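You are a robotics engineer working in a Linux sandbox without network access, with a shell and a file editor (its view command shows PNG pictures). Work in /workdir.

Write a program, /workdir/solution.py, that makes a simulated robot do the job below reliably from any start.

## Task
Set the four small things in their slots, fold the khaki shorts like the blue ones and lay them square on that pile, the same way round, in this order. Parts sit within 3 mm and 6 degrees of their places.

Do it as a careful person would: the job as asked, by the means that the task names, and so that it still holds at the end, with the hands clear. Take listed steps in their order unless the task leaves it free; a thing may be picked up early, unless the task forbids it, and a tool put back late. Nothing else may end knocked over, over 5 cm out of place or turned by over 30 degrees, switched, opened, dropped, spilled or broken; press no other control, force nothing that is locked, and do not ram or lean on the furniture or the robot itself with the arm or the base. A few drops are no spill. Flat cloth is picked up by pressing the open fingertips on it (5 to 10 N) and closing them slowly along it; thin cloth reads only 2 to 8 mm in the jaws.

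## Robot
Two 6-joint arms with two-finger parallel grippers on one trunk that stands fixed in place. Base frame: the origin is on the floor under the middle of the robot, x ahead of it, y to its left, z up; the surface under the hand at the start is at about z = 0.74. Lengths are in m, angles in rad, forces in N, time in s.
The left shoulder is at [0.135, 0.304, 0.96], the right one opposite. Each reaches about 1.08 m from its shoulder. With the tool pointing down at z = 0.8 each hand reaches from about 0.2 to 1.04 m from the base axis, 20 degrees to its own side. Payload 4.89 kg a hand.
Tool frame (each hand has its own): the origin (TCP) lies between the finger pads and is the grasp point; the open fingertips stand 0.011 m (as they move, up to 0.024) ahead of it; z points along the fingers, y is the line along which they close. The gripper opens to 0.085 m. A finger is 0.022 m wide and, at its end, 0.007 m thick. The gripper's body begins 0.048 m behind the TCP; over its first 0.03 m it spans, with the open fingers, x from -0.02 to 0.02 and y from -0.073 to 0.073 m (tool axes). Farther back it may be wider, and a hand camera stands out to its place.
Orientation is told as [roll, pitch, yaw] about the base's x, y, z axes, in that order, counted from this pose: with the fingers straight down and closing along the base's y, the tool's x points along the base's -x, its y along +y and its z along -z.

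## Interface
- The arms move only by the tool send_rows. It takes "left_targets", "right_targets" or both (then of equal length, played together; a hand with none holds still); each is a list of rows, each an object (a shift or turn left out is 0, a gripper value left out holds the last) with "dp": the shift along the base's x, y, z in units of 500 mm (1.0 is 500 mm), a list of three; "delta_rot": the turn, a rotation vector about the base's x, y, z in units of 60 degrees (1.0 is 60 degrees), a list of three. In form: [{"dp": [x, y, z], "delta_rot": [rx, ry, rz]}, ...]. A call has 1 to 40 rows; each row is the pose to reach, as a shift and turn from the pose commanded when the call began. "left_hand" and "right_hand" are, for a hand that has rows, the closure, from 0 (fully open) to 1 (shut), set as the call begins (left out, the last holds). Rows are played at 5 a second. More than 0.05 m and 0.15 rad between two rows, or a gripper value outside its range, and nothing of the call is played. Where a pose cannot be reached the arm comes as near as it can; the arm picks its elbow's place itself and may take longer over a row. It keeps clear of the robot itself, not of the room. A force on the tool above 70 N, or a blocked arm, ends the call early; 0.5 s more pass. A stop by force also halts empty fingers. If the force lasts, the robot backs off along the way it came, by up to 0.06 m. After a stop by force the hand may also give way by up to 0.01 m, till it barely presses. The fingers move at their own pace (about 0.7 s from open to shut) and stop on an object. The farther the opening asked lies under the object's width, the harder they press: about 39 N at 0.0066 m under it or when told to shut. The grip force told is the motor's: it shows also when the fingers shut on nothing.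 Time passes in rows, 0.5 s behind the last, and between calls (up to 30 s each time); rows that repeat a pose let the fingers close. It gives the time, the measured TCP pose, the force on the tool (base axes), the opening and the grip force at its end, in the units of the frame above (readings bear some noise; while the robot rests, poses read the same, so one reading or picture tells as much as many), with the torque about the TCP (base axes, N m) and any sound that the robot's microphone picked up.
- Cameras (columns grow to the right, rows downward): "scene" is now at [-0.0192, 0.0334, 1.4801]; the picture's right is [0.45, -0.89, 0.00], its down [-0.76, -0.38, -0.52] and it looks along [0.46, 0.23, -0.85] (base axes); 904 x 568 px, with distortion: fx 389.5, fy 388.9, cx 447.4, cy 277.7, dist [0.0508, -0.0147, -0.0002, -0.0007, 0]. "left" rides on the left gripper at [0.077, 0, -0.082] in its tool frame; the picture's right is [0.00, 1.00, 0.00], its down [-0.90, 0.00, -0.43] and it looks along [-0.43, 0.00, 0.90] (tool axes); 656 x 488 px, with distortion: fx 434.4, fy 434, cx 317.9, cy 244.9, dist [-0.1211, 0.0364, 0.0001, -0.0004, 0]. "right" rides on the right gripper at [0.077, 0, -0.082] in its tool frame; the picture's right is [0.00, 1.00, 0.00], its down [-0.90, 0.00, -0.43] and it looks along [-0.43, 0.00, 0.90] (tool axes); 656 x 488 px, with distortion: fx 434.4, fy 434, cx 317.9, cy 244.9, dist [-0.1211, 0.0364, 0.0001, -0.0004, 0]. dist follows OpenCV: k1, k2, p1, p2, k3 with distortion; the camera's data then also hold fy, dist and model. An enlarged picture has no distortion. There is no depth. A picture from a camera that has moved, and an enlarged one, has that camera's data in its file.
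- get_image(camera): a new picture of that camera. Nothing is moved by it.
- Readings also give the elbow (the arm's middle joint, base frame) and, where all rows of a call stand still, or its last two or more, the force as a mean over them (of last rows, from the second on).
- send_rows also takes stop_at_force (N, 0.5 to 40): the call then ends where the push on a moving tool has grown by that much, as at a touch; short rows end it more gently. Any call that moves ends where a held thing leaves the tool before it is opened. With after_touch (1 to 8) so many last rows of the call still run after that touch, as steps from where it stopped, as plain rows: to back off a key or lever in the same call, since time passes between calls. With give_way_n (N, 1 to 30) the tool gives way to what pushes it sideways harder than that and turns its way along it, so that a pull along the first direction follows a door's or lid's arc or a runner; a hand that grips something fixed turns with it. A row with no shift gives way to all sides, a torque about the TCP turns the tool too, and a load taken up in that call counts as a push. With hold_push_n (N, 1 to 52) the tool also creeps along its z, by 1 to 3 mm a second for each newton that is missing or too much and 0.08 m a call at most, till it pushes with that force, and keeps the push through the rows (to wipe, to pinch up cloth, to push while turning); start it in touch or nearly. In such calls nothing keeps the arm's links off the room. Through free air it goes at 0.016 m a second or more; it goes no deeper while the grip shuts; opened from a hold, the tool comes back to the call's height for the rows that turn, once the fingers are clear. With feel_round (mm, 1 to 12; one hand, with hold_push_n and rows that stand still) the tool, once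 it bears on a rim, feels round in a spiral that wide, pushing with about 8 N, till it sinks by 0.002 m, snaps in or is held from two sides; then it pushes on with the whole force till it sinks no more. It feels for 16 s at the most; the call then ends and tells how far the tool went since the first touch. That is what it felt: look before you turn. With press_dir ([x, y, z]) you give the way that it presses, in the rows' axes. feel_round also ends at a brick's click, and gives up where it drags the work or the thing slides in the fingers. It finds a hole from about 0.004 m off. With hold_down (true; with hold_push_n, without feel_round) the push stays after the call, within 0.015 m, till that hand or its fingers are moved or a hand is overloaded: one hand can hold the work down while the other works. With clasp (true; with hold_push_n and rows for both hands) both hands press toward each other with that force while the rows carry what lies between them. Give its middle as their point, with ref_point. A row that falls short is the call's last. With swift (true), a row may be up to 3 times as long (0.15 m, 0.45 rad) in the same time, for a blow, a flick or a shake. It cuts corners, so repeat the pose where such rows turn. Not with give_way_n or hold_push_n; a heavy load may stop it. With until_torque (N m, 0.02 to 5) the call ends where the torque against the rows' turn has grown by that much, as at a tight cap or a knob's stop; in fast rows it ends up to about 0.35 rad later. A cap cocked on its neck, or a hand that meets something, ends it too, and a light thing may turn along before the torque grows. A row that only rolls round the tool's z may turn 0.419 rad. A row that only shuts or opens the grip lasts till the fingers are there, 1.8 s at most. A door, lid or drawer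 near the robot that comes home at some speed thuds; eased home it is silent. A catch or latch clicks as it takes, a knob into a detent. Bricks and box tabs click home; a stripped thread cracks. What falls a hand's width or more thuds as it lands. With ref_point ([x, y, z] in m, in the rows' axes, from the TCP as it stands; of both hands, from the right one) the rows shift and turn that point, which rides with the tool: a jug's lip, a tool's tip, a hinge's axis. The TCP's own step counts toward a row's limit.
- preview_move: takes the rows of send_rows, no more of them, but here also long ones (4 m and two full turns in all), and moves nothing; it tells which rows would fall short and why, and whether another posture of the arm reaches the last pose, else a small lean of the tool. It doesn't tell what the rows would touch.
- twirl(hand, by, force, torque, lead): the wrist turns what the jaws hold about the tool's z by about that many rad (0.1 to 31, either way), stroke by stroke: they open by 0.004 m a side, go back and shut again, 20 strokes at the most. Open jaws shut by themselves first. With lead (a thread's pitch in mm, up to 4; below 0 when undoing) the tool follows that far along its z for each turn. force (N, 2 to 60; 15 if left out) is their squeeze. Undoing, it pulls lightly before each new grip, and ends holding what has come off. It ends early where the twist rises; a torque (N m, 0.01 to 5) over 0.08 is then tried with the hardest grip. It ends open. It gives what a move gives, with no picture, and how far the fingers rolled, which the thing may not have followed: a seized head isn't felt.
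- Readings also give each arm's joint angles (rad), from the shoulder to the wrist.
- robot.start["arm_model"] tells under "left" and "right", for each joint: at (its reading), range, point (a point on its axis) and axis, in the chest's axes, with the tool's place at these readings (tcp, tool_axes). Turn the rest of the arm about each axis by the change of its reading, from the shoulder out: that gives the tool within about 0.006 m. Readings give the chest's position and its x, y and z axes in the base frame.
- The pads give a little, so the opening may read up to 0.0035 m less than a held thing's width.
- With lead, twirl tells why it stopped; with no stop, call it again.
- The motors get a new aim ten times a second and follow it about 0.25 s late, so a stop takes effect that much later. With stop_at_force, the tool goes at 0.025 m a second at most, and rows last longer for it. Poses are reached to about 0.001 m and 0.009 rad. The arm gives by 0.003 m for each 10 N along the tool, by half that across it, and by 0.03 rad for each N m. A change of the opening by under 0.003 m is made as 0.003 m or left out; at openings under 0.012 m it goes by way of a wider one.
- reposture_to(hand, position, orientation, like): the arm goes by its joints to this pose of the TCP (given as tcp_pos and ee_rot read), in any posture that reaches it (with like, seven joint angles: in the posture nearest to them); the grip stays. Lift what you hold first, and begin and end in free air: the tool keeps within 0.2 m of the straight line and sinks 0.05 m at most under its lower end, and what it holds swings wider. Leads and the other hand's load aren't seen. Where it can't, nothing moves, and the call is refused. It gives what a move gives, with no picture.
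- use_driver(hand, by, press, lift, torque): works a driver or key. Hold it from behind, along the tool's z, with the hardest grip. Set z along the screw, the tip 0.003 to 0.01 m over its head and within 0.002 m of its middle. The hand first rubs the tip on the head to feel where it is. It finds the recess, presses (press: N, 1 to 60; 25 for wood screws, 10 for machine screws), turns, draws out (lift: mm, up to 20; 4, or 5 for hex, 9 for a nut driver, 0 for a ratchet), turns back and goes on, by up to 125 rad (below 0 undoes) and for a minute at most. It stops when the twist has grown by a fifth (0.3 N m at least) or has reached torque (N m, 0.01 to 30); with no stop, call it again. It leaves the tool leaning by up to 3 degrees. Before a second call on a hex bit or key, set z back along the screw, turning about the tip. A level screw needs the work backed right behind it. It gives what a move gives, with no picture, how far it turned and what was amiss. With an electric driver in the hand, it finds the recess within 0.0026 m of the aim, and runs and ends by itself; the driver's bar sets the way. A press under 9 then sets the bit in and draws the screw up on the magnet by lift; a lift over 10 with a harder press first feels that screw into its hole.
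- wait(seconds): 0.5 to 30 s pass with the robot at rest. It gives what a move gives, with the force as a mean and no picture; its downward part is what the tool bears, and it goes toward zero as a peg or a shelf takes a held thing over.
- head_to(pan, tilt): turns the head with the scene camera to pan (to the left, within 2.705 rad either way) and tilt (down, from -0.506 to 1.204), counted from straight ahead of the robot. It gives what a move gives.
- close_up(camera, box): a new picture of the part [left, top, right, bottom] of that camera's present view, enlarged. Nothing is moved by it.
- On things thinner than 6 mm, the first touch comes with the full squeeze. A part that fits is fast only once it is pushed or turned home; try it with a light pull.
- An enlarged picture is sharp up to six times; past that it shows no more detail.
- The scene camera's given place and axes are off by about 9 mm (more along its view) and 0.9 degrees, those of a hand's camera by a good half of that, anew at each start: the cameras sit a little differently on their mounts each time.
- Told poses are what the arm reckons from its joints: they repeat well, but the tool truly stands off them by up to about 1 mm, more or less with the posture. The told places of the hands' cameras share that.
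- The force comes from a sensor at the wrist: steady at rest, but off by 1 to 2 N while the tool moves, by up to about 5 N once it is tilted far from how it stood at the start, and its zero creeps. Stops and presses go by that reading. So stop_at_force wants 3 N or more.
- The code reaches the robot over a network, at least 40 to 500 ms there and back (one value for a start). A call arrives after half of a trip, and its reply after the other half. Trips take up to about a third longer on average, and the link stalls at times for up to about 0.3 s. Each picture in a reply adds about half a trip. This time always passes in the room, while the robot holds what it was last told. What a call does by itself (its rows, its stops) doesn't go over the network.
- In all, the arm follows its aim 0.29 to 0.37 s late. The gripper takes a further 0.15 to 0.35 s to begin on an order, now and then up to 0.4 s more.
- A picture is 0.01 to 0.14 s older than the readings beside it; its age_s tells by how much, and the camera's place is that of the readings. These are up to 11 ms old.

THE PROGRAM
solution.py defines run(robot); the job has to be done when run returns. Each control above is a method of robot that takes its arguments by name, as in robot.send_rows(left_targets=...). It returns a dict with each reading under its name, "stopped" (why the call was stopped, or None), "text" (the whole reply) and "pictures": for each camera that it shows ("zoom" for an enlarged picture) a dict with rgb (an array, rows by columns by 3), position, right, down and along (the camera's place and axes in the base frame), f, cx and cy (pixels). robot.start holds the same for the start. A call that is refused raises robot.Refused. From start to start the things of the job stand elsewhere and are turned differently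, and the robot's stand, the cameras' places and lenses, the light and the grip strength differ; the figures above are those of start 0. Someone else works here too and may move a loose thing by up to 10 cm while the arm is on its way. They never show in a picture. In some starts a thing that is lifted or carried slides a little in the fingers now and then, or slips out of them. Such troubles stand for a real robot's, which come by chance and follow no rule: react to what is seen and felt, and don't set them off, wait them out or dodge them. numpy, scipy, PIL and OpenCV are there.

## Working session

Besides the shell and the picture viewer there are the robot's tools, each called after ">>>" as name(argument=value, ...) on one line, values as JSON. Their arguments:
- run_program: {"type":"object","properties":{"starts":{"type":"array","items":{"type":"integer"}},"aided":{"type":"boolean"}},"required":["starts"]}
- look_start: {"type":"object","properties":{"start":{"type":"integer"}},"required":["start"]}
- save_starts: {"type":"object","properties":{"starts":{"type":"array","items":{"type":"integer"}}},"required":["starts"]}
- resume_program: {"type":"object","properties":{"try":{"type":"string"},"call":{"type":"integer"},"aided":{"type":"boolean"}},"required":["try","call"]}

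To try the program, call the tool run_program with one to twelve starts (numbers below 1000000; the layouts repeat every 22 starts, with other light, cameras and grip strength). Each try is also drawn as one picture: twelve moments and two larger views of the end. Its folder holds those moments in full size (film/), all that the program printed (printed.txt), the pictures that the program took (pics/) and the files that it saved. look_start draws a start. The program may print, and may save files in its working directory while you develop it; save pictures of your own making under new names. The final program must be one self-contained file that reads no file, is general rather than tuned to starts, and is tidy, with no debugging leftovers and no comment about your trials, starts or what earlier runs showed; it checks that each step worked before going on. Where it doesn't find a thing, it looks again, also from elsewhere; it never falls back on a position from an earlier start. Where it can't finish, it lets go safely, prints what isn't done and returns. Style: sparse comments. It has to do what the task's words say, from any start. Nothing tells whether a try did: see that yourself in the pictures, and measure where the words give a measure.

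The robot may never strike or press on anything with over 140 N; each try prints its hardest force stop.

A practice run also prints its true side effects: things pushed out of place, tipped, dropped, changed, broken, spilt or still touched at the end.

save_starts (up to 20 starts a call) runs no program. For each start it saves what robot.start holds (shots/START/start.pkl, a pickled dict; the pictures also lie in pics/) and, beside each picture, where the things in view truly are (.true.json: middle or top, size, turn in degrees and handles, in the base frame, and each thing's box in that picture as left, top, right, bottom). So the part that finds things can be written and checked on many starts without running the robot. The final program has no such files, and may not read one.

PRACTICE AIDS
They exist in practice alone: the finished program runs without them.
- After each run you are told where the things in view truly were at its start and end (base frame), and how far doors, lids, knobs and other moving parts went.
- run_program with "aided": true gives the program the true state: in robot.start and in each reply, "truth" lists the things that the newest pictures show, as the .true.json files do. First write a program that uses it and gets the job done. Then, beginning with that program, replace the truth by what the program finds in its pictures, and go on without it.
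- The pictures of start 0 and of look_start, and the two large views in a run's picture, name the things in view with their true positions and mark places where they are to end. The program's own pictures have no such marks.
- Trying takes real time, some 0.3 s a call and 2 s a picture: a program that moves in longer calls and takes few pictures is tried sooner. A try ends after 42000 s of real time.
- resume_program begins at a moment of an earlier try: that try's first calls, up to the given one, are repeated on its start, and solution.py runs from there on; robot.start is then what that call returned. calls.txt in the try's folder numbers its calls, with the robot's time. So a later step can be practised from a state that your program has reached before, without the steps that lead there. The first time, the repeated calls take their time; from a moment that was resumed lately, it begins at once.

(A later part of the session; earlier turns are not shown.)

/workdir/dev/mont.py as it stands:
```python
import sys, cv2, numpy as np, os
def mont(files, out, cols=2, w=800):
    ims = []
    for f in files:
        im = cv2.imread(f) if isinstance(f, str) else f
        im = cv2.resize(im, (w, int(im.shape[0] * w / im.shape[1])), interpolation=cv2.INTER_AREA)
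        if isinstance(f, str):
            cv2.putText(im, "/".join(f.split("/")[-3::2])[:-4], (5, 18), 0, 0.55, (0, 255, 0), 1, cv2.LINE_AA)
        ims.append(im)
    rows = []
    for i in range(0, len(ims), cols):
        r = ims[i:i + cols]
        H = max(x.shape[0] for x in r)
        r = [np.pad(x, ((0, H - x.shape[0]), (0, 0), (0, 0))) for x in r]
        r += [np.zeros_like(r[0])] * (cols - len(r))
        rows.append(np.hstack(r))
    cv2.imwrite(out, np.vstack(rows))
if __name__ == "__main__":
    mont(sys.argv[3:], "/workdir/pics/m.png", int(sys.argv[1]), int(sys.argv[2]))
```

```bash
cd /workdir; cat dev/lib.py; cat dev/cloth.py
```

```text
import time
import numpy as np
import cv2
from scipy.spatial.transform import Rotation as Rot

R0 = np.diag([-1.0, 1.0, -1.0])
HANDS = ("left", "right")


def ori(yaw=0.0, pitch=0.0, roll=0.0):
    return Rot.from_euler("xyz", [roll, pitch, yaw]).as_matrix() @ R0


class Bot:
    def __init__(self, robot):
        self.r = robot
        self.s = dict(robot.start)
        self.pos, self.rot = {}, {}
        for h in HANDS:
            self.sync(h)

    def sync(self, h):
        self.pos[h] = self.tcp(h)
        self.rot[h] = self.axes(h)

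    def tcp(self, h):
        return np.array(self.s[h + "_tcp_pos"], float)

    def axes(self, h):
        return Rot.from_euler("xyz", self.s[h + "_ee_rot"]).as_matrix() @ R0

    def force(self, h):
        return np.array(self.s[h + "_force"], float)

    def width(self, h):
        return self.s[h + "_width"]

    def note(self, rep):
        self.s.update(rep)
        return rep

    def rows(self, h, poses):
        out = []
        for p, R in poses:
            out.append({"dp": ((np.asarray(p) - self.pos[h]) / 0.5).tolist(),
                        "delta_rot": (Rot.from_matrix(R @ self.rot[h].T).as_rotvec() / (np.pi / 3)).tolist()})
        return out

    def play(self, paths, grip=None, **kw):
        n = len(next(iter(paths.values())))
        i = 0
        while i < n:
            j = min(n, i + 40)
            for h, P in paths.items():
                for k in range(i, j):
                    if np.linalg.norm(Rot.from_matrix(P[k][1] @ self.rot[h].T).as_rotvec()) > 2.9:
                        j = k
                        break
            args = {h + "_targets": self.rows(h, P[i:j]) for h, P in paths.items()}
            if grip and i == 0:
                args.update({h + "_hand": float(g) for h, g in grip.items()})
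            rep = self.note(self.r.send_rows(**args, **kw))
            for h, P in paths.items():
                self.pos[h], self.rot[h] = np.array(P[j - 1][0], float), P[j - 1][1]
                if rep["stopped"] or np.linalg.norm(self.pos[h] - self.tcp(h)) > 0.006:
                    self.sync(h)
            if rep["stopped"]:
                break
            i = j
        return rep

    def move(self, goals, step=0.045, turn=0.14, grip=None, hold=0, **kw):
        n = 1
        G = {}
        for h, g in goals.items():
            p = self.pos[h] if g[0] is None else np.array(g[0], float)
            R = self.rot[h] if g[1] is None else g[1]
            rv = Rot.from_matrix(R @ self.rot[h].T).as_rotvec()
            n = max(n, int(np.ceil(np.linalg.norm(p - self.pos[h]) / step)), int(np.ceil(np.linalg.norm(rv) / turn)))
            G[h] = (p, rv)
        paths = {}
        for h, (p, rv) in G.items():
            paths[h] = [(self.pos[h] + (p - self.pos[h]) * k / n, Rot.from_rotvec(rv * k / n).as_matrix() @ self.rot[h]) for k in range(1, n + 1)]
            paths[h] += [paths[h][-1]] * hold
        return self.play(paths, grip, **kw)

    def go(self, h, p=None, R=None, grip=None, **kw):
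        return self.move({h: (p, R)}, grip=None if grip is None else {h: grip}, **kw)

    def pic(self, cam):
        rep = self.note(self.r.get_image(camera=cam))
        return rep["pictures"][cam]


def cloth_truth(b):
    for t in b.s.get("truth") or []:
        if t["name"].startswith("khaki"):
            return t


_t0 = time.time()


def log(b, *a):
    s = b.s
    print(f"[{s['clock']:.1f}|{time.time() - _t0:.0f}]", *a, "| L", s["left_tcp_pos"], s["left_force"], s["left_width"], "R", s["right_tcp_pos"], s["right_force"], s["right_width"], s["stopped"] or "", flush=True)


def logc(b):
    t = cloth_truth(b)
    if t:
        print("   cloth", {k: t[k] for k in t if k in ("centre", "own_corners", "neck", "lies_open", "top_z")}, flush=True)


BASE = {"left": np.array([0.06, 0.42]), "right": np.array([0.06, -0.42])}


def radial(h, p):
    d = np.asarray(p)[:2] - BASE[h]
    return np.arctan2(d[1], d[0]) + (1 if h == "left" else -1) * np.arcsin(min(1, 0.127 / np.linalg.norm(d)))


def aim(az, tilt, roll=0.0):
    return Rot.from_euler("ZY", [az, -tilt]).as_matrix() @ R0 @ Rot.from_euler("z", roll).as_matrix()
import numpy as np
from jit import jit
EX, EY, EZ = (1.0, 0.0, 0.0, 0.0), (0.0, 1.0, 0.0, 0.0), (0.0, 0.0, 1.0, 0.0)
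ZERO = (0.0, 0.0, 0.0, 0.0)
MAXP = 30000


@jit
def broad(x: "V", n: "i", T: "I", nt: "i", E: "I", ne: "i", lo: "V", hi: "V", skip: "I", r: "f", P: "I", cnt: "I"):
    m = 0
    for t in range(nt):
        a = T[3 * t]; b = T[3 * t + 1]; c = T[3 * t + 2]
        l = min(x[a], x[b], x[c]) - r; h = max(x[a], x[b], x[c]) + r
        for i in range(n):
            if hmax(max(l - x[i], x[i] - h)) < 0.0:
                if skip[i * n + a] + skip[i * n + b] + skip[i * n + c] == 0 and m < MAXP:
                    e0 = x[b] - x[a]; e1 = x[c] - x[a]; q = x[i] - x[a]
                    nn = cross(e0, e1); A = dot(nn, nn); d = dot(q, nn)
                    if d * d < r * r * A:
                        v = dot(cross(q, e1), nn) / A; w = dot(cross(e0, q), nn) / A
                        if min(v, w, 1.0 - v - w) > -0.3:
                            P[4 * m] = i; P[4 * m + 1] = a; P[4 * m + 2] = b; P[4 * m + 3] = c; m += 1
    cnt[0] = m
    for t in range(ne):
        lo[t] = min(x[E[2 * t]], x[E[2 * t + 1]]); hi[t] = max(x[E[2 * t]], x[E[2 * t + 1]])
    for t in range(ne):
        l = lo[t] - r; h = hi[t] + r; a = E[2 * t]; b = E[2 * t + 1]
        for i in range(t):
            if hmax(max(l - hi[i], lo[i] - h)) < 0.0:
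                c = E[2 * i]; f = E[2 * i + 1]
                if skip[a * n + c] + skip[a * n + f] + skip[b * n + c] + skip[b * n + f] == 0 and m < MAXP:
                    e0 = x[b] - x[a]; e1 = x[f] - x[c]; q = x[c] - x[a]
                    nn = cross(e0, e1); A = dot(nn, nn); d = dot(q, nn)
                    if d * d < r * r * A and A > 0.01 * dot(e0, e0) * dot(e1, e1):
                        v = dot(cross(q, e1), nn) / A; w = dot(cross(q, e0), nn) / A
                        if min(v, w) > -0.2 and max(v, w) < 1.2:
                            P[4 * m] = a; P[4 * m + 1] = b; P[4 * m + 2] = c; P[4 * m + 3] = f; m += 1
    cnt[1] = m


@jit
def step(x: "V", o: "V", vel: "V", nrm: "V", n: "i", T: "I", nt: "i", E: "I", L: "F", ne: "i", B: "I", K: "F", nb: "i", P: "I", cnt: "I",
         G: "I", GW: "V", GA: "V", GB: "V", GN: "V", ng: "i", box: "V", nbox: "i",
         dt: "f", sub: "i", alpha: "f", damp: "f", air: "f", bdamp: "f", th: "f", mu: "f", mus: "f"):
    for i in range(n):
        nrm[i] = ZERO
    for t in range(nt):
        a = T[3 * t]; b = T[3 * t + 1]; c = T[3 * t + 2]
        nn = cross(x[b] - x[a], x[c] - x[a]); nrm[a] += nn; nrm[b] += nn; nrm[c] += nn
    for i in range(n):
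        nn = nrm[i] / sqrt(dot(nrm[i], nrm[i]) + 1e-20); d = dot(nn, vel[i])
        vel[i] = vel[i] * (1.0 - damp * dt * sub) - nn * d * abs(d) * air * dt * sub
    for it in range(sub):
        for t in range(nb):
            a = B[4 * t]; b = B[4 * t + 1]; c = B[4 * t + 2]; f = B[4 * t + 3]
            k0 = K[4 * t]; k1 = K[4 * t + 1]; k2 = K[4 * t + 2]; k3 = K[4 * t + 3]
            q = (x[a] * k0 + x[b] * k1 + x[c] * k2 + x[f] * k3 + (vel[a] * k0 + vel[b] * k1 + vel[c] * k2 + vel[f] * k3) * bdamp) * dt
            vel[a] -= q * k0; vel[b] -= q * k1; vel[c] -= q * k2; vel[f] -= q * k3
        for i in range(n):
            o[i] = x[i]; x[i] += (vel[i] - EZ * 9.81 * dt) * dt
        for t in range(ne):
            a = E[2 * t]; b = E[2 * t + 1]; q = x[b] - x[a]
            q = q * (1.0 - L[t] / sqrt(dot(q, q))) * alpha
            x[a] += q; x[b] -= q
        for t in range(cnt[1]):
            a = P[4 * t]; b = P[4 * t + 1]; c = P[4 * t + 2]; f = P[4 * t + 3]
            if t < cnt[0]:
                e0 = x[c] - x[b]; e1 = x[f] - x[b]; q = x[a] - x[b]
                nn = cross(e0, e1); A = dot(nn, nn); d = dot(q, nn)
                if d * d > th * th * A:
                    continue
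                k2 = dot(cross(q, e1), nn) / A; k3 = dot(cross(e0, q), nn) / A; k1 = 1.0 - k2 - k3
                if min(k1, k2, k3) < -0.03:
                    continue
                k0 = 1.0; k1 = -k1; k2 = -k2; k3 = -k3
            else:
                e0 = x[b] - x[a]; e1 = x[f] - x[c]; q = x[c] - x[a]
                nn = cross(e0, e1); A = dot(nn, nn) + 1e-24; d = dot(q, nn)
                if d * d > th * th * A:
                    continue
                k1 = dot(cross(q, e1), nn) / A; k3 = dot(cross(q, e0), nn) / A
                if min(k1, k3) < 0.0 or max(k1, k3) > 1.0:
                    continue
                k0 = 1.0 - k1; k2 = k3 - 1.0; k3 = -k3
            nn = nn / sqrt(A)
            q = x[a] * k0 + x[b] * k1 + x[c] * k2 + x[f] * k3
            e0 = o[a] * k0 + o[b] * k1 + o[c] * k2 + o[f] * k3
            if dot(e0, nn) < 0.0:
                nn = -nn
            d = min(th - dot(q, nn), 0.0004)
            if d > 0.0:
                e1 = q - e0; e1 = e1 - nn * dot(e1, nn)
                q = (nn * d - e1 * min(1.0, mus * d / sqrt(dot(e1, e1) + 1e-24))) / (k0 * k0 + k1 * k1 + k2 * k2 + k3 * k3) * 0.7
                x[a] += q * k0; x[b] += q * k1; x[c] += q * k2; x[f] += q * k3
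        for t in range(ng):
            a = G[4 * t]; b = G[4 * t + 1]; c = G[4 * t + 2]
            k0 = GW[t].x; k1 = GW[t].y; k2 = GW[t].z
            q = GA[t] + (GB[t] - GA[t]) * ((it + 1) / sub) - (x[a] * k0 + x[b] * k1 + x[c] * k2)
            if G[4 * t + 3] == 1:
                q = GN[t] * max(0.0, dot(q, GN[t]))
            if G[4 * t + 3] == 2:
                q = q - EZ * q.z
            q = q * min(0.5, 0.001 / sqrt(dot(q, q) + 1e-24)) / (k0 * k0 + k1 * k1 + k2 * k2)
            x[a] += q * k0; x[b] += q * k1; x[c] += q * k2
        for t in range(nbox):
            cen = box[4 * t]; half = box[4 * t + 1]; ax = box[4 * t + 2]; ay = box[4 * t + 3]; r = 0.007
            for i in range(n):
                q = x[i] - cen
                if q.z < half.z + r:
                    q = EX * dot(q, ax) + EY * dot(q, ay) + EZ * q.z
                    q = q - min(half, max(-half, q)); A = sqrt(dot(q, q))
                    if A < r and A > 1e-9:
                        nn = (ax * q.x + ay * q.y + EZ * q.z) / A; d = min(r - A, 0.0005)
                        e1 = x[i] - o[i]; e1 = e1 - nn * dot(e1, nn)
                        x[i] += nn * d - e1 * min(1.0, mu * d / sqrt(dot(e1, e1) + 1e-24))
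        for i in range(n):
            vel[i] = (x[i] - o[i]) / dt


def half_width(v):
    return np.interp(v, [0, 0.04, 0.10, 0.16, 0.22, 0.27, 0.33, 0.475], [0.187, 0.187, 0.216, 0.243, 0.264, 0.277, 0.289, 0.31])


def mesh(nu=9, n1=11, n2=7):
    vs = np.r_[np.linspace(0, 0.295, n1 + 1), np.linspace(0.295, 0.475, n2 + 1)[1:]]
    ids, UV, T = {}, [], []
    def vid(sg, i, j):
        v = vs[j]; u0 = max(0.0, (v - 0.295) / 0.18 * 0.085)
        key = (0 if i == 0 and j <= n1 else sg, i, j)
        if key not in ids:
            ids[key] = len(UV); UV.append((sg * (u0 + (half_width(v) - u0) * i / nu), v))
        return ids[key]
    for sg in (-1, 1):
        for j in range(n1 + n2):
            for i in range(nu):
                a, b, c, d = vid(sg, i, j), vid(sg, i + 1, j), vid(sg, i + 1, j + 1), vid(sg, i, j + 1)
                for t in ([(a, b, c), (a, c, d)] if (i + j) % 2 else [(a, b, d), (b, c, d)]):
                    T.append(t if sg > 0 else t[::-1])
    J = n1 + n2
    marks = dict(H0=vid(-1, nu, J), H1=vid(1, nu, J), W1=vid(1, nu, 0), W0=vid(-1, nu, 0), C=vid(1, 0, 0), K=vid(1, 0, n1), I0=vid(-1, 0, J), I1=vid(1, 0, J))
    return np.array(UV), np.array(T, np.int64), marks


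class Cloth:
    def __init__(s, c=0.02, mu=0.6, mus=0.4, damp=0.6, air=0.5, alpha=0.25, th=0.003, dt=0.0005, res=(9, 11, 7)):
        s.UV, s.T, s.marks = mesh(*res)
        s.par = dict(mu=mu, mus=mus, damp=damp, air=air, alpha=alpha, th=th, dt=dt)
        n = s.n = len(s.UV)
        ed = {}
        for t in s.T:
            for k in range(3):
                ed.setdefault(tuple(sorted((t[k], t[(k + 1) % 3]))), []).append(t[(k + 2) % 3])
        E = np.array(list(ed), np.int64)
        s.E = np.ascontiguousarray(E[np.random.default_rng(0).permutation(len(E))])
        s.L = np.linalg.norm(s.UV[s.E[:, 0]] - s.UV[s.E[:, 1]], axis=1)
        cr = lambda a, b: abs(a[0] * b[1] - a[1] * b[0])
        cot = lambda a, b: a @ b / cr(a, b)
        area = sum(cr(s.UV[t[1]] - s.UV[t[0]], s.UV[t[2]] - s.UV[t[0]]) for t in s.T) / 2
        B, K = [], []
        for (a, b), op in ed.items():
            if len(op) == 2:
                x0, x1, x2, x3 = s.UV[[a, b, *op]]
                e0, e1, e2, e3, e4 = x1 - x0, x2 - x0, x3 - x0, x2 - x1, x3 - x1
                c1, c2, c3, c4 = cot(e0, e1), cot(e0, e2), cot(-e0, e3), cot(-e0, e4)
                A = (cr(e0, e1) + cr(e0, e2)) / 2
                B.append((a, b, *op)); K.append(np.array([c3 + c4, c1 + c2, -c1 - c3, -c2 - c4]) * np.sqrt(9.81 * c ** 3 / A / (area / n)))
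        s.B, s.K = np.array(B, np.int64), np.array(K)
        s.skip = np.eye(n, dtype=np.int64)
        s.x = np.zeros((n, 4)); s.o = np.zeros((n, 4)); s.v = np.zeros((n, 4)); s.nrm = np.zeros((n, 4))
        s.lo = np.zeros((len(E), 4)); s.hi = s.lo.copy(); s.P = np.zeros((MAXP, 4), np.int64); s.cnt = np.zeros(2, np.int64)
        s.box = np.zeros((0, 4))
        m = 4
        W = [(i / m + 1 / (3 * m), j / m + 1 / (3 * m)) for i in range(m) for j in range(m - i)]
        W = np.array([(a, b, 1 - a - b) for a, b in W] + [(1, 0, 0), (0, 1, 0), (0, 0, 1)])
        s.ST = np.repeat(s.T, len(W), 0); s.SW = np.tile(W, (len(s.T), 1))
        _, u = np.unique(np.round((s.UV[s.ST] * s.SW[..., None]).sum(1), 5), axis=0, return_index=True)
        s.ST, s.SW = s.ST[u], s.SW[u]
        s.SUV = (s.UV[s.ST] * s.SW[..., None]).sum(1)

    def boxes(s, bs):
        out = []
        for cen, size, yaw in bs:
            top = cen[2] + size[2] / 2 + 0.0013 - 0.007
            hz = size[2] / 2 + 0.02
            out += [[cen[0], cen[1], top - hz, 0], [size[0] / 2 - 0.004, size[1] / 2 - 0.004, hz, 0], [np.cos(yaw), np.sin(yaw), 0, 0], [-np.sin(yaw), np.cos(yaw), 0, 0]]
        s.box = np.array(out, float)

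    def samples(s, idx=slice(None)):
        return np.einsum("ijk,ij->ik", s.x[s.ST[idx], :3], s.SW[idx])

    def flat(s, C, down, z=0.7415):
        d = np.array([np.cos(down), np.sin(down), 0]); a = np.array([-d[1], d[0], 0])
        s.x[:, :3] = np.array([C[0], C[1], z]) + s.UV[:, :1] * a + s.UV[:, 1:] * d
        s.v[:] = 0

    def advance(s, T, idx=(), mode=(), A=None, Bt=None, N=None):
        p = s.par; ng = len(idx)
        G = np.zeros((ng, 4), np.int64); GW, GA, GB, GN = (np.zeros((ng, 4)) for _ in range(4))
        if ng:
            G[:, :3] = s.ST[idx]; G[:, 3] = mode; GW[:, :3] = s.SW[idx]; GA[:, :3] = A; GB[:, :3] = Bt; GN[:, :3] = N
        vm = np.abs(s.v - s.v.mean(0)).max()
        broad(s.x, s.n, s.T, len(s.T), s.E, len(s.E), s.lo, s.hi, s.skip, p["th"] + 0.0015 + min(0.012, vm * T), s.P, s.cnt)
        sub = int(round(T / p["dt"]))
        step(s.x, s.o, s.v, s.nrm, s.n, s.T, len(s.T), s.E, s.L, len(s.E), s.B, s.K, len(s.B), s.P, s.cnt, G, GW, GA, GB, GN, ng, s.box, len(s.box) // 4,
             p["dt"], sub, p["alpha"], p["damp"], p["air"], 0.004, p["th"], p["mu"], p["mus"])


@jit
def raster(S: "V", A: "V", T: "I", nt: "i", W: "i", H: "i", zb: "F", img: "V"):
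    for t in range(nt):
        a = T[3 * t]; b = T[3 * t + 1]; c = T[3 * t + 2]
        p = S[a]; q = S[b]; r = S[c]
        if min(p.z, q.z, r.z) <= 0.0:
            continue
        D = (q.x - p.x) * (r.y - p.y) - (q.y - p.y) * (r.x - p.x)
        if abs(D) < 1e-9:
            continue
        lo = max(min(p, q, r), 0.0); hi = max(p, q, r) + 1.0
        for j in range(int(lo.y), int(min(hi.y, H))):
            for i in range(int(lo.x), int(min(hi.x, W))):
                dx = i - p.x; dy = j - p.y
                v = (dx * (r.y - p.y) - dy * (r.x - p.x)) / D; w = ((q.x - p.x) * dy - (q.y - p.y) * dx) / D; u = 1.0 - v - w
                if min(u, v, w) >= 0.0:
                    u = u * p.z; v = v * q.z; w = w * r.z; z = u + v + w
                    if z > zb[j * W + i]:
                        zb[j * W + i] = z; img[j * W + i] = (A[a] * u + A[b] * v + A[c] * w) / z


if __name__ == "__main__":
    import time
    c = Cloth(); c.boxes([((0.6, 0.4, 0.72), (0.8, 2, 0.04), 0)]); c.flat((0.35, 0.4), 0)
    print(c.n, len(c.E))
    i = np.array([np.linalg.norm(c.SUV - c.UV[c.marks["H0"]], axis=1).argmin()]); p = c.samples(i)
    t = time.time()
    for k in range(600):
        q = p + [0, 0, 0.003 * (k < 280)]
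        c.advance(0.01, i, [0], p, q, p); p = q
        if k % 100 == 99: print(k, round(time.time() - t, 2), c.cnt, {m: round(p[0, 2] - c.x[j, 2], 3) for m, j in c.marks.items()})
```

View /workdir/start0/pics/000_scene.png

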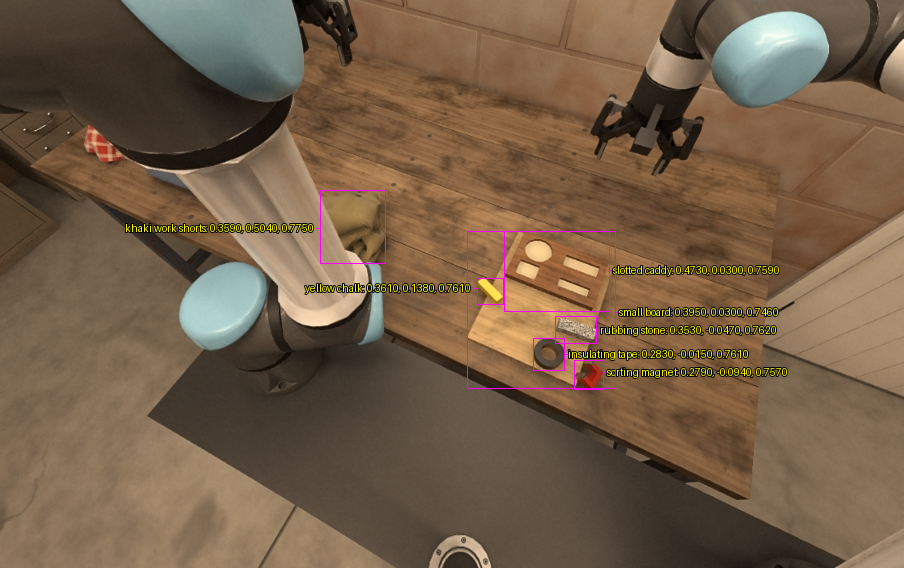

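```bash
cd /workdir; ls runs | head -50; ls runs/008_start0 runs/008_start0/film runs/008_start0/pics | head -80; cat shots/0/pics/*scene*.true.json | head -c 3500; cat dev/kin.py dev/vis.py
```

```text
002_start1
004_start0
005_start0
006_start12
006_start14
006_start17
006_start4
006_start5
006_start9
007_start15
007_start21
008_start0
008_start110
008_start22
008_start28
008_start31
008_start44
008_start50
008_start53
008_start6
008_start66
008_start88
008_start9
runs/008_start0:
calls.txt
film
film.png
pics
printed.txt
solution.py

runs/008_start0/film:
00_0s.png
01_5s.png
02_15s.png
03_22s.png
04_30s.png
05_33s.png
06_46s.png
07_50s.png
08_61s.png
09_67s.png
10_74s.png
11_75s.png

runs/008_start0/pics:
000_left.json
000_left.png
000_right.json
000_right.png
000_scene.json
000_scene.png
009_scene.json
009_scene.png
011_right.json
011_right.png
015_right.json
015_right.png
017_scene.json
017_scene.png
020_scene.json
020_scene.png
022_scene.json
022_scene.png
023_left.json
023_left.png
025_left.json
025_left.png
029_left.json
029_left.png
031_scene.json
031_scene.png
034_scene.json
034_scene.png
040_left.json
040_left.png
041_scene.json
041_scene.png
044_left.json
044_left.png
048_left.json
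048_left.png
051_left.json
051_left.png
052_scene.json
052_scene.png
{"time_s": 0.0, "things": [{"name": "sorting magnet", "centre": [0.279, -0.094, 0.757], "size": [0.04, 0.033, 0.02], "yaw": -13.0, "tilt": 33, "foot_top_z": [0.74, 0.775], "box": [574, 360, 603, 389]}, {"name": "yellow chalk", "centre": [0.361, 0.138, 0.761], "size": [0.06, 0.018, 0.018], "yaw": 65.0, "tilt": 0, "foot_top_z": [0.752, 0.77], "box": [477, 278, 503, 304]}, {"name": "insulating tape", "centre": [0.283, -0.015, 0.761], "size": [0.056, 0.056, 0.019], "yaw": -90.0, "tilt": 0, "foot_top_z": [0.752, 0.771], "box": [533, 338, 564, 370]}, {"name": "rubbing stone", "centre": [0.353, -0.047, 0.762], "size": [0.07, 0.025, 0.02], "yaw": 94.0, "tilt": 0, "foot_top_z": [0.752, 0.772], "box": [555, 316, 596, 343]}, {"name": "khaki work shorts", "centre": [0.359, 0.504, 0.775], "corners": [[0.236, 0.557, 0.75], [0.314, 0.397, 0.75], [0.483, 0.53, 0.758], [0.405, 0.635, 0.752]], "top_z": 0.868, "own_corners": [[0.407, 0.49, 0.741], [0.4, 0.611, 0.741], [0.291, 0.62, 0.744], [0.267, 0.472, 0.743]], "lies_open": 0.17, "neck": [0.338, 0.576, 0.741], "box": [320, 190, 385, 263]}, {"name": "slotted caddy", "centre": [0.473, 0.03, 0.759], "size": [0.19, 0.124, 0.015], "yaw": -90.0, "tilt": 0, "foot_top_z": [0.752, 0.767], "box": [504, 231, 609, 311]}, {"name": "small board", "centre": [0.395, 0.03, 0.746], "size": [0.22, 0.29, 0.012], "yaw": -90.0, "tilt": 0, "foot_top_z": [0.74, 0.752], "box": [467, 231, 615, 388]}]}import numpy as np, pickle
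from scipy.spatial.transform import Rotation as Rot
AM = pickle.load(open("/workdir/shots/0/start.pkl", "rb"))["arm_model"]
CH = np.array([0, 0, 0.96])
IDX = [0, 1, 3, 4, 5, 6]

def rod(a, t):
    K = np.array([[0, -a[2], a[1]], [a[2], 0, -a[0]], [-a[1], a[0], 0]])
    return np.eye(3) + np.sin(t) * K + (1 - np.cos(t)) * K @ K

class Arm:
    def __init__(s, h, am=AM):
        m = am[h]
        s.at = np.array(m["at"])[IDX]; s.rng = np.array(m["range"])[IDX]
        s.pt = np.array(m["point"])[IDX] + CH; s.ax = np.array(m["axis"])[IDX]
        s.ax /= np.linalg.norm(s.ax, axis=1)[:, None]
        s.tcp = np.array(m["tcp"]) + CH; s.R = np.array(m["tool_axes"]).T
    def fk(s, q):
        R, t = np.eye(3), np.zeros(3); P, A = [], []
        for i in range(6):
            P.append(R @ s.pt[i] + t); A.append(R @ s.ax[i])
            Q = rod(s.ax[i], q[i] - s.at[i])
            t = t + R @ (s.pt[i] - Q @ s.pt[i]); R = R @ Q
        return R @ s.tcp + t, R @ s.R, np.array(P), np.array(A)
    def ik(s, p, R, q, n=60):
        q = np.array(q, float)
        for _ in range(n):
            x, Q, P, A = s.fk(q)
            e = np.r_[p - x, 0.3 * Rot.from_matrix(R @ Q.T).as_rotvec()]
            if np.linalg.norm(e) < 1e-4: break
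            J = np.vstack([np.cross(A, x - P).T, 0.3 * A.T])
            d = J.T @ np.linalg.solve(J @ J.T + 1e-4 * np.eye(6), e)
            q = np.clip(q + d * min(1, 0.3 / np.abs(d).max()), s.rng[:, 0], s.rng[:, 1])
        return q, np.linalg.norm(e)
import json, numpy as np, cv2
def load(path):
    d = json.load(open(path[:-4] + ".json"))
    d = {k: (np.array(v) if isinstance(v, list) else v) for k, v in d.items()}
    d["rgb"] = cv2.imread(path)[:, :, ::-1].copy()
    return d
def project(p, X):
    X = np.asarray(X, float) - p["position"]
    z = X @ p["along"]; z = np.where(z < 1e-3, 1e-3, z)
    x, y = X @ p["right"] / z, X @ p["down"] / z
    d = p.get("dist")
    if d is not None:
        r2 = np.minimum(x * x + y * y, 2.5)
        k = 1 + d[0] * r2 + d[1] * r2 ** 2 + d[4] * r2 ** 3
        x, y = x * k + 2 * d[2] * x * y + d[3] * (r2 + 2 * x * x), y * k + d[2] * (r2 + 2 * y * y) + 2 * d[3] * x * y
    return np.stack([p["f"] * x + p["cx"], p.get("fy", p["f"]) * y + p["cy"]], -1)
def ortho(p, x0, x1, y0, y1, z, res=0.001):
    xs = np.arange(x1, x0, -res); ys = np.arange(y1, y0, -res)
    X = np.stack(np.broadcast_arrays(xs[:, None], ys[None, :], z), -1)
    uv = project(p, X).astype(np.float32)
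    return cv2.remap(p["rgb"], uv[..., 0], uv[..., 1], cv2.INTER_LINEAR)
def grid(im, x1, y1, res, step=0.05):
    im = im.copy()
    for k in range(int(im.shape[0] * res / step) + 1):
        r = int(round(k * step / res)); cv2.line(im, (0, r), (8, r), (0, 255, 0)); cv2.putText(im, f"{x1 - k * step:.2f}", (10, r + 4), 0, 0.4, (0, 255, 0))
    for k in range(int(im.shape[1] * res / step) + 1):
        c = int(round(k * step / res)); cv2.line(im, (c, 0), (c, 8), (0, 255, 0)); cv2.putText(im, f"{y1 - k * step:.2f}", (c - 14, 20), 0, 0.4, (0, 255, 0))
    return im
```

```bash
cd /workdir; cat runs/008_start0/solution.py; cat runs/008_start0/calls.txt | head -60; ls runs/008_start0/pics/*.png runs/008_start22/pics/*.png | tr '\n' ' '
```

```text
import sys, os, time, json
sys.path.insert(0, "/workdir/dev")
from lib import *

SG = {"left": 1, "right": -1}
OTHER = {"left": "right", "right": "left"}
# start: (first grip z, bite above tip, second target: low / hem / diag / side, pinch force)
VAR = {0: (0.80, 0.025, "hem", 6), 22: (0.82, 0.02, "diag", 8), 44: (0.835, 0.03, "side", 6), 66: (0.80, 0.015, "low", 10),
       88: (0.78, 0.025, "diag", 5), 110: (0.82, 0.035, "hem", 8), 9: (0.80, 0.025, "diag", 6), 31: (0.82, 0.02, "side", 8),
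       53: (0.835, 0.025, "hem", 6), 6: (0.80, 0.025, "low", 7), 28: (0.82, 0.025, "diag", 7), 50: (0.835, 0.02, "side", 7)}
FAST = dict(step=0.1, turn=0.3, swift=True)


def corners(b, cam="scene"):
    b.pic(cam)
    t = cloth_truth(b)
    if t is None and cam != "scene":
        return corners(b)
    logc(b)
    return np.array(t["own_corners"]), t


def level(h, p, roll=0.0, tilt=1.57):
    return (np.array(p, float), aim(-SG[h] * 0.7, tilt, SG[h] * roll))


def take(b, h, c, bite):
    R = level(h, c)[1]
    p = c + [0, 0, bite]
    b.go(h, p - 0.09 * R[:, 2], R, **FAST)
    b.pic(h)
    b.go(h, p + 0.003 * R[:, 2], R)
    b.go(h, grip=1); log(b, "took")
    b.pic(h)


def run(robot):
    start = int(os.getcwd().split("start")[-1])
    gz, bite, second, press = VAR[start]
    b = Bot(robot)
    t = cloth_truth(b)
    c = np.array(t["centre"])
    bx, by, _ = [t for t in robot.start["truth"] if t["name"] == "small board"][0]["centre"]
    A = "left" if c[1] > 0.2 else "right"
    B = OTHER[A]
    b.note(robot.head_to(pan=0.0, tilt=0.35))
    b.move({A: ([c[0], c[1] - 0.02 * SG[A], 0.92], ori(0)), B: level(B, [0.5, 0.3 * SG[B], 1.1])}); log(b, "above")
    b.go(A, [c[0], c[1] - 0.02 * SG[A], gz])
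    b.go(A, grip=1); log(b, "shut")
    b.go(A, [c[0] + 0.05, c[1] - 0.05 * SG[A], 1.15], **FAST)
    b.go(A, *level(A, [0.58, 0.0, 1.45], 0, 0.8), step=0.07, turn=0.2, swift=True); log(b, "hang1")
    C, t = corners(b)
    i = int(C[:, 2].argmin())
    if C[i, 2] < 1.0:
        b.go(A, *level(A, [0.58, 0.0, min(1.7, 1.45 + 1.0 - C[i, 2])], 0, 1.4)); C, t = corners(b)
    print("first corner", i)
    take(b, B, C[i], bite)
    pa, pb = b.pos[A].copy(), b.pos[B].copy()
    d = min(0.4, 0.9 * np.linalg.norm(pa - pb))
    m0, m1 = (pa + pb) / 2, np.array([0.58, 0.03 * SG[A], 1.42])
    Ra, Rb0, Rb1 = b.rot[A], b.rot[B], level(B, pb, 1.57)[1]
    rv = Rot.from_matrix(Rb1 @ Rb0.T).as_rotvec()
    n = 12
    P = {A: [], B: []}
    for k in range(1, n + 1):
        s = k / n
        dd = np.linalg.norm(pa - pb) * (1 - s) + d * s
        v = dd / 2 * np.array([0, SG[A] * np.sin(2.3 * s), np.cos(2.3 * s)])
        m = m0 + (m1 - m0) * s
        P[A].append((m + v, Ra)); P[B].append((m - v, Rot.from_rotvec(rv * s).as_matrix() @ Rb0))
    b.play(P, swift=True); log(b, "swapped")
    corners(b)
    b.go(A, grip=0)
    b.move({A: (b.pos[A] + [-0.05, 0.15 * SG[A], 0.02], None), B: level(B, [0.58, 0.03 * SG[B], 1.72], 1.57)}, step=0.06, swift=True); log(b, "released")
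    corners(b)
    b.go(A, *level(A, [0.47, 0.25 * SG[A], 1.05]), **FAST); log(b, "hang2")
    C, t = corners(b)
    b.pic(A)
    i = int(np.linalg.norm(C - b.pos[B], axis=1).argmin())
    j = {"low": int(C[:, 2].argmin()), "hem": [1, 0, 3, 2][i], "diag": (i + 2) % 4, "side": 3 - i}[second]
    print("held", i, "second corner", j)
    take(b, A, C[j], bite if j == C[:, 2].argmin() else 0.015)
    L = np.linalg.norm(b.pos[A] - b.pos[B]) - 0.01
    pa, pb = b.pos[A].copy(), b.pos[B].copy()
    m0, m1 = (pa + pb) / 2, np.array([0.6, 0.1, 1.3])
    R0_ = {h: b.rot[h] for h in HANDS}
    R1_ = {h: aim(0, 0.9, SG[h] * 1.57) for h in HANDS}
    n = 12
    P = {A: [], B: []}
    for k in range(1, n + 1):
        s = k / n
        v = (L - 0.04 * np.sin(np.pi * s)) / 2 * np.array([0, SG[A] * np.sin(1.57 * s), -np.cos(1.57 * s)]) + (1 - s) * ((pa - pb) / 2 - [0, 0, -L / 2])
        m = m0 + (m1 - m0) * s
        for h, sg in ((A, 1), (B, -1)):
            P[h].append((m + sg * v, Rot.from_rotvec(Rot.from_matrix(R1_[h] @ R0_[h].T).as_rotvec() * s).as_matrix() @ R0_[h]))
    b.play(P, swift=True); log(b, "spread", L)
    corners(b)
    yc = by + 0.42
    def both(x, z, tilt, **kw):
        b.move({h: ([x, yc + SG[h] * L / 2, z], aim(0, tilt, SG[h] * 1.57)) for h in HANDS}, **kw)
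    both(0.8, 1.25, 0.9, step=0.06, swift=True); log(b, "far")
    b.note(robot.head_to(pan=0.4, tilt=0.75))
    C, t = corners(b)
    drop = 1.25 - C[:, 2].min()
    both(0.8, 0.74 + drop - 0.03, 0.7)
    both(0.8 - drop - 0.04, 0.80, 0.0); log(b, "laid")
    b.move({h: (None, None) for h in HANDS}, grip={h: 0.5 for h in HANDS})
    b.move({"left": ([0.55, yc + 0.1, 1.25], ori(0, 0.3)), "right": ([0.45, 0.0, 1.15], ori(0.8))}, grip={h: 0 for h in HANDS}, **FAST); log(b, "clear")
    C, t = corners(b, "left")
    b.pic("scene")
    k = int(C[:, 0].argmax())
    c = np.array(t["centre"])
    u = (c - C[k])[:2]; u /= np.linalg.norm(u)
    p = C[k][:2] + 0.045 * u
    yaw = (np.arctan2(u[1], u[0]) + np.pi / 2) % np.pi - np.pi / 2
    w = 0.3 if start % 44 == 0 else 0.5 if start % 2 else 0.0
    b.go("left", [*p, 0.785], ori(yaw), grip=w, **FAST)
    b.go("left", [*p, 0.745], stop_at_force=4); log(b, "touch", k, w)
    b.pic("left")
    b.go("left", hold=3, hold_push_n=press); log(b, "press")
    b.go("left", grip=1, hold=5, hold_push_n=press); log(b, "pinch")
    b.pic("left")
    b.go("left", [*p, 0.95]); log(b, "lift")
    corners(b, "left")
    b.pic("scene")
1 1.6 s head_to
2 5.3 s send_rows
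3 6.7 s send_rows
4 10.4 s send_rows
5 12.0 s send_rows
6 14.7 s send_rows
7 15.0 s get_image
8 16.4 s send_rows
9 16.6 s get_image
10 18.2 s send_rows
11 21.9 s send_rows
12 22.1 s get_image
13 25.5 s send_rows
14 25.8 s get_image
15 27.8 s send_rows
16 29.5 s send_rows
17 29.7 s get_image
18 32.3 s send_rows
19 32.6 s get_image
20 33.0 s get_image
21 34.4 s send_rows
22 34.6 s get_image
23 36.2 s send_rows
24 42.1 s send_rows
25 42.4 s get_image
26 45.9 s send_rows
27 46.1 s get_image
28 48.5 s send_rows
29 50.1 s head_to
30 50.4 s get_image
31 52.1 s send_rows
32 55.8 s send_rows
33 57.9 s send_rows
34 59.9 s send_rows
35 60.2 s get_image
36 60.6 s get_image
37 62.8 s send_rows
38 64.9 s send_rows
39 65.2 s get_image
40 67.0 s send_rows
41 71.4 s send_rows
42 71.7 s get_image
43 73.7 s send_rows
44 74.0 s get_image
45 74.4 s get_image
runs/008_start0/pics/000_left.png runs/008_start0/pics/000_right.png runs/008_start0/pics/000_scene.png runs/008_start0/pics/009_scene.png runs/008_start0/pics/011_right.png runs/008_start0/pics/015_right.png runs/008_start0/pics/017_scene.png runs/008_start0/pics/020_scene.png runs/008_start0/pics/022_scene.png runs/008_start0/pics/023_left.png runs/008_start0/pics/025_left.png runs/008_start0/pics/029_left.png runs/008_start0/pics/031_scene.png runs/008_start0/pics/034_scene.png runs/008_start0/pics/040_left.png runs/008_start0/pics/041_scene.png runs/008_start0/pics/044_left.png runs/008_start0/pics/048_left.png runs/008_start0/pics/051_left.png runs/008_start0/pics/052_scene.png runs/008_start22/pics/000_left.png runs/008_start22/pics/000_right.png runs/008_start22/pics/000_scene.png runs/008_start22/pics/009_scene.png runs/008_start22/pics/011_right.png runs/008_start22/pics/015_right.png runs/008_start22/pics/017_scene.png runs/008_start22/pics/020_scene.png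 runs/008_start22/pics/022_scene.png runs/008_start22/pics/023_left.png runs/008_start22/pics/025_left.png runs/008_start22/pics/029_left.png runs/008_start22/pics/031_scene.png runs/008_start22/pics/034_scene.png runs/008_start22/pics/040_left.png runs/008_start22/pics/041_scene.png runs/008_start22/pics/044_left.png runs/008_start22/pics/048_left.png runs/008_start22/pics/051_left.png runs/008_start22/pics/052_scene.png 
```

View /workdir/runs/008_start0/film.png

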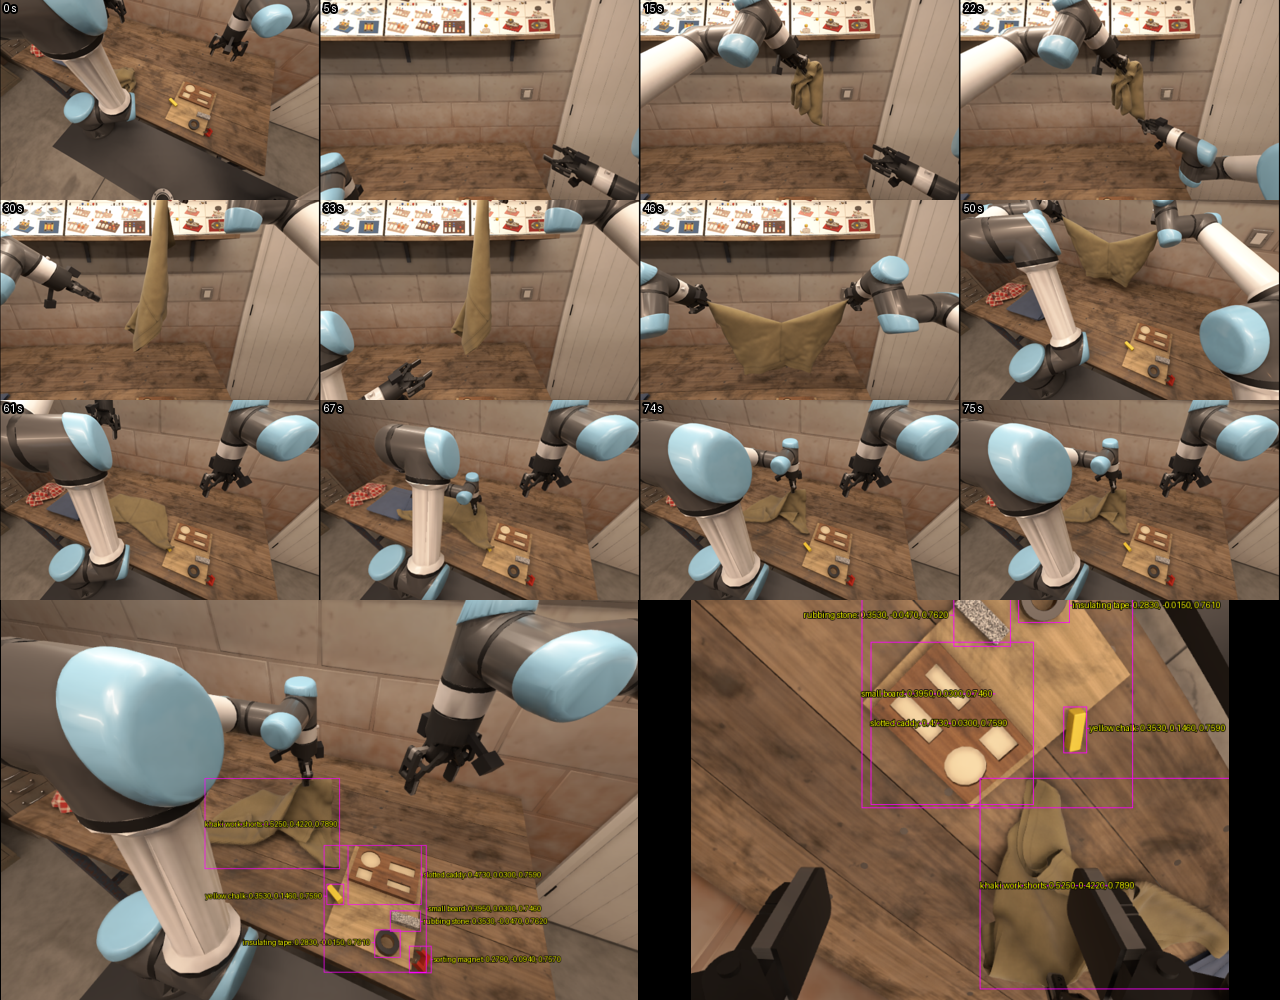

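```bash
cd /workdir; ls pics; ls runs/00[4-7]*/pics/*.png | tr '\n' ' ' | head -c 5000; cat runs/008_start22/printed.txt | tail -20 | cut -c1-420
```

```text
m.png
m0.jpg
m1.jpg
m2.jpg
runs/004_start0/pics/000_left.png runs/004_start0/pics/000_right.png runs/004_start0/pics/000_scene.png runs/004_start0/pics/002_left.png runs/004_start0/pics/005_left.png runs/004_start0/pics/007_right.png runs/005_start0/pics/000_left.png runs/005_start0/pics/000_right.png runs/005_start0/pics/000_scene.png runs/005_start0/pics/003_left.png runs/005_start0/pics/006_left.png runs/005_start0/pics/010_scene.png runs/005_start0/pics/014_scene.png runs/006_start12/pics/000_left.png runs/006_start12/pics/000_right.png runs/006_start12/pics/000_scene.png runs/006_start12/pics/002_left.png runs/006_start12/pics/004_right.png runs/006_start14/pics/000_left.png runs/006_start14/pics/000_right.png runs/006_start14/pics/000_scene.png runs/006_start14/pics/002_left.png runs/006_start14/pics/003_right.png runs/006_start17/pics/000_left.png runs/006_start17/pics/000_right.png runs/006_start17/pics/000_scene.png runs/006_start17/pics/002_left.png runs/006_start17/pics/003_right.png runs/006_start4/pics/000_left.png runs/006_start4/pics/000_right.png runs/006_start4/pics/000_scene.png runs/006_start5/pics/000_left.png runs/006_start5/pics/000_right.png runs/006_start5/pics/000_scene.png runs/006_start5/pics/002_left.png runs/006_start5/pics/003_right.png runs/006_start9/pics/000_left.png runs/006_start9/pics/000_right.png runs/006_start9/pics/000_scene.png runs/006_start9/pics/002_left.png runs/006_start9/pics/003_right.png runs/007_start15/pics/000_left.png runs/007_start15/pics/000_right.png runs/007_start15/pics/000_scene.png runs/007_start15/pics/002_left.png runs/007_start15/pics/003_right.png runs/007_start21/pics/000_left.png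 runs/007_start21/pics/000_right.png runs/007_start21/pics/000_scene.png runs/007_start21/pics/002_left.png runs/007_start21/pics/003_right.png [27.9|1096] swapped | L [0.5797, 0.1404, 1.3224] [1.6, 0.2, -1.8] 0.0091 R [0.5803, -0.0807, 1.5173] [0.7, 1.6, -2.7] 0.0056 
   cloth {'centre': [0.587, 0.057, 1.275], 'top_z': 1.523, 'own_corners': [[0.589, -0.1, 1.517], [0.721, 0.118, 1.148], [0.661, 0.111, 1.141], [0.591, -0.024, 1.112]], 'lies_open': 0.17, 'neck': [0.648, 0.103, 1.167]}
[32.6|1232] released | L [0.5303, 0.2895, 1.3417] [1.9, 0.0, -1.1] 0.0851 R [0.5802, -0.0303, 1.7194] [0.6, 0.9, -3.8] 0.0024 
   cloth {'centre': [0.572, -0.028, 1.319], 'top_z': 1.722, 'own_corners': [[0.575, -0.051, 1.721], [0.664, -0.057, 1.031], [0.558, 0.0, 1.056], [0.535, 0.03, 1.26]], 'lies_open': 0.11, 'neck': [0.485, -0.093, 1.178]}
[35.2|1305] hang2 | L [0.4693, 0.2499, 1.0503] [5.0, -0.8, -0.8] 0.0851 R [0.5804, -0.0298, 1.7194] [0.7, 1.8, -4.2] 0.0024 
   cloth {'centre': [0.567, -0.03, 1.318], 'top_z': 1.722, 'own_corners': [[0.575, -0.051, 1.721], [0.642, -0.044, 1.029], [0.531, -0.012, 1.056], [0.52, 0.007, 1.257]], 'lies_open': 0.1, 'neck': [0.517, -0.129, 1.181]}
held 0 second corner 2
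[44.6|1533] took | L [0.5331, -0.0139, 1.0708] [4.4, -1.5, -1.5] 0.0032 R [0.5802, -0.0303, 1.7194] [0.7, 1.7, -4.4] 0.0024 
[48.1|1616] spread 0.6408791453690044 | L [0.6002, 0.4199, 1.2991] [1.8, -0.7, -3.3] 0.0032 R [0.5998, -0.2202, 1.3012] [0.4, 1.5, -2.6] 0.0024 
   cloth {'centre': [0.608, 0.144, 1.151], 'top_z': 1.323, 'own_corners': [[0.587, -0.233, 1.312], [0.651, 0.239, 0.841], [0.619, 0.432, 1.28], [0.569, 0.172, 1.041]], 'lies_open': 0.22, 'neck': [0.613, 0.304, 1.171]}
[50.8|1673] far | L [0.8, 0.7707, 1.2489] [2.0, 0.3, -3.6] 0.0032 R [0.8002, 0.1306, 1.2496] [0.2, 2.1, -2.3] 0.0024 
   cloth {'centre': [0.801, 0.494, 1.101], 'top_z': 1.272, 'own_corners': [[0.788, 0.117, 1.261], [0.813, 0.589, 0.79], [0.819, 0.782, 1.23], [0.772, 0.522, 0.99]], 'lies_open': 0.16, 'neck': [0.813, 0.654, 1.121]}
[57.5|1858] laid | L [0.2997, 0.7702, 0.7998] [1.1, -0.3, -0.3] 0.0032 R [0.3, 0.1299, 0.8008] [-0.5, 1.1, -0.3] 0.0024 
[61.2|1941] clear | L [0.5497, 0.5493, 1.2493] [0.1, -0.3, 0.3] 0.0851 R [0.4496, -0.0005, 1.1495] [0.0, -0.5, -0.6] 0.0848 
   cloth {'centre': [0.415, 0.489, 0.749], 'top_z': 0.781, 'own_corners': [[0.283, 0.123, 0.763], [0.733, 0.576, 0.756], [0.308, 0.781, 0.777], [0.493, 0.518, 0.741]], 'lies_open': 0.61, 'neck': [0.388, 0.647, 0.742]}
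[66.0|1986] touch 1 0.0 | L [0.6897, 0.5644, 0.7534] [-0.3, 0.9, 3.3] 0.0851 R [0.4497, -0.0004, 1.1496] [-0.5, -0.7, -0.6] 0.0848 stopped in row 1 (left hand): the force on the tool changed by as much as was asked; the commanded pose now lies on the row's line, as far along as the tool got
[67.9|2027] press | L [0.6897, 0.5644, 0.7531] [-1.2, 0.4, 7.2] 0.0856 R [0.4495, -0.0006, 1.1497] [-1.0, -0.6, -0.6] 0.0848 
[72.3|2163] pinch | L [0.6901, 0.5646, 0.7662] [0.6, 1.3, 7.8] 0.0083 R [0.4495, -0.0006, 1.1497] [-0.9, -0.4, -0.5] 0.0848 
[74.4|2219] lift | L [0.6887, 0.5639, 0.9457] [-0.6, 0.3, -1.5] 0.008 R [0.4497, -0.0004, 1.1496] [-0.6, -0.5, -0.6] 0.0848 
   cloth {'centre': [0.447, 0.486, 0.772], 'top_z': 0.966, 'own_corners': [[0.281, 0.13, 0.759], [0.714, 0.556, 0.96], [0.402, 0.754, 0.797], [0.493, 0.518, 0.742]], 'lies_open': 0.52, 'neck': [0.395, 0.647, 0.742]}
```

```bash
cd /workdir; python3 dev/mont.py 3 560 runs/005_start0/pics/003_left.png runs/005_start0/pics/006_left.png runs/004_start0/pics/005_left.png runs/007_start15/pics/002_left.png runs/008_start0/pics/040_left.png runs/008_start53/pics/04[0-4]_left.png; ls runs/008_start53/pics/*left.png
```

```text
runs/008_start53/pics/000_left.png
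runs/008_start53/pics/011_left.png
runs/008_start53/pics/015_left.png
runs/008_start53/pics/040_left.png
runs/008_start53/pics/044_left.png
runs/008_start53/pics/048_left.png
runs/008_start53/pics/051_left.png
```

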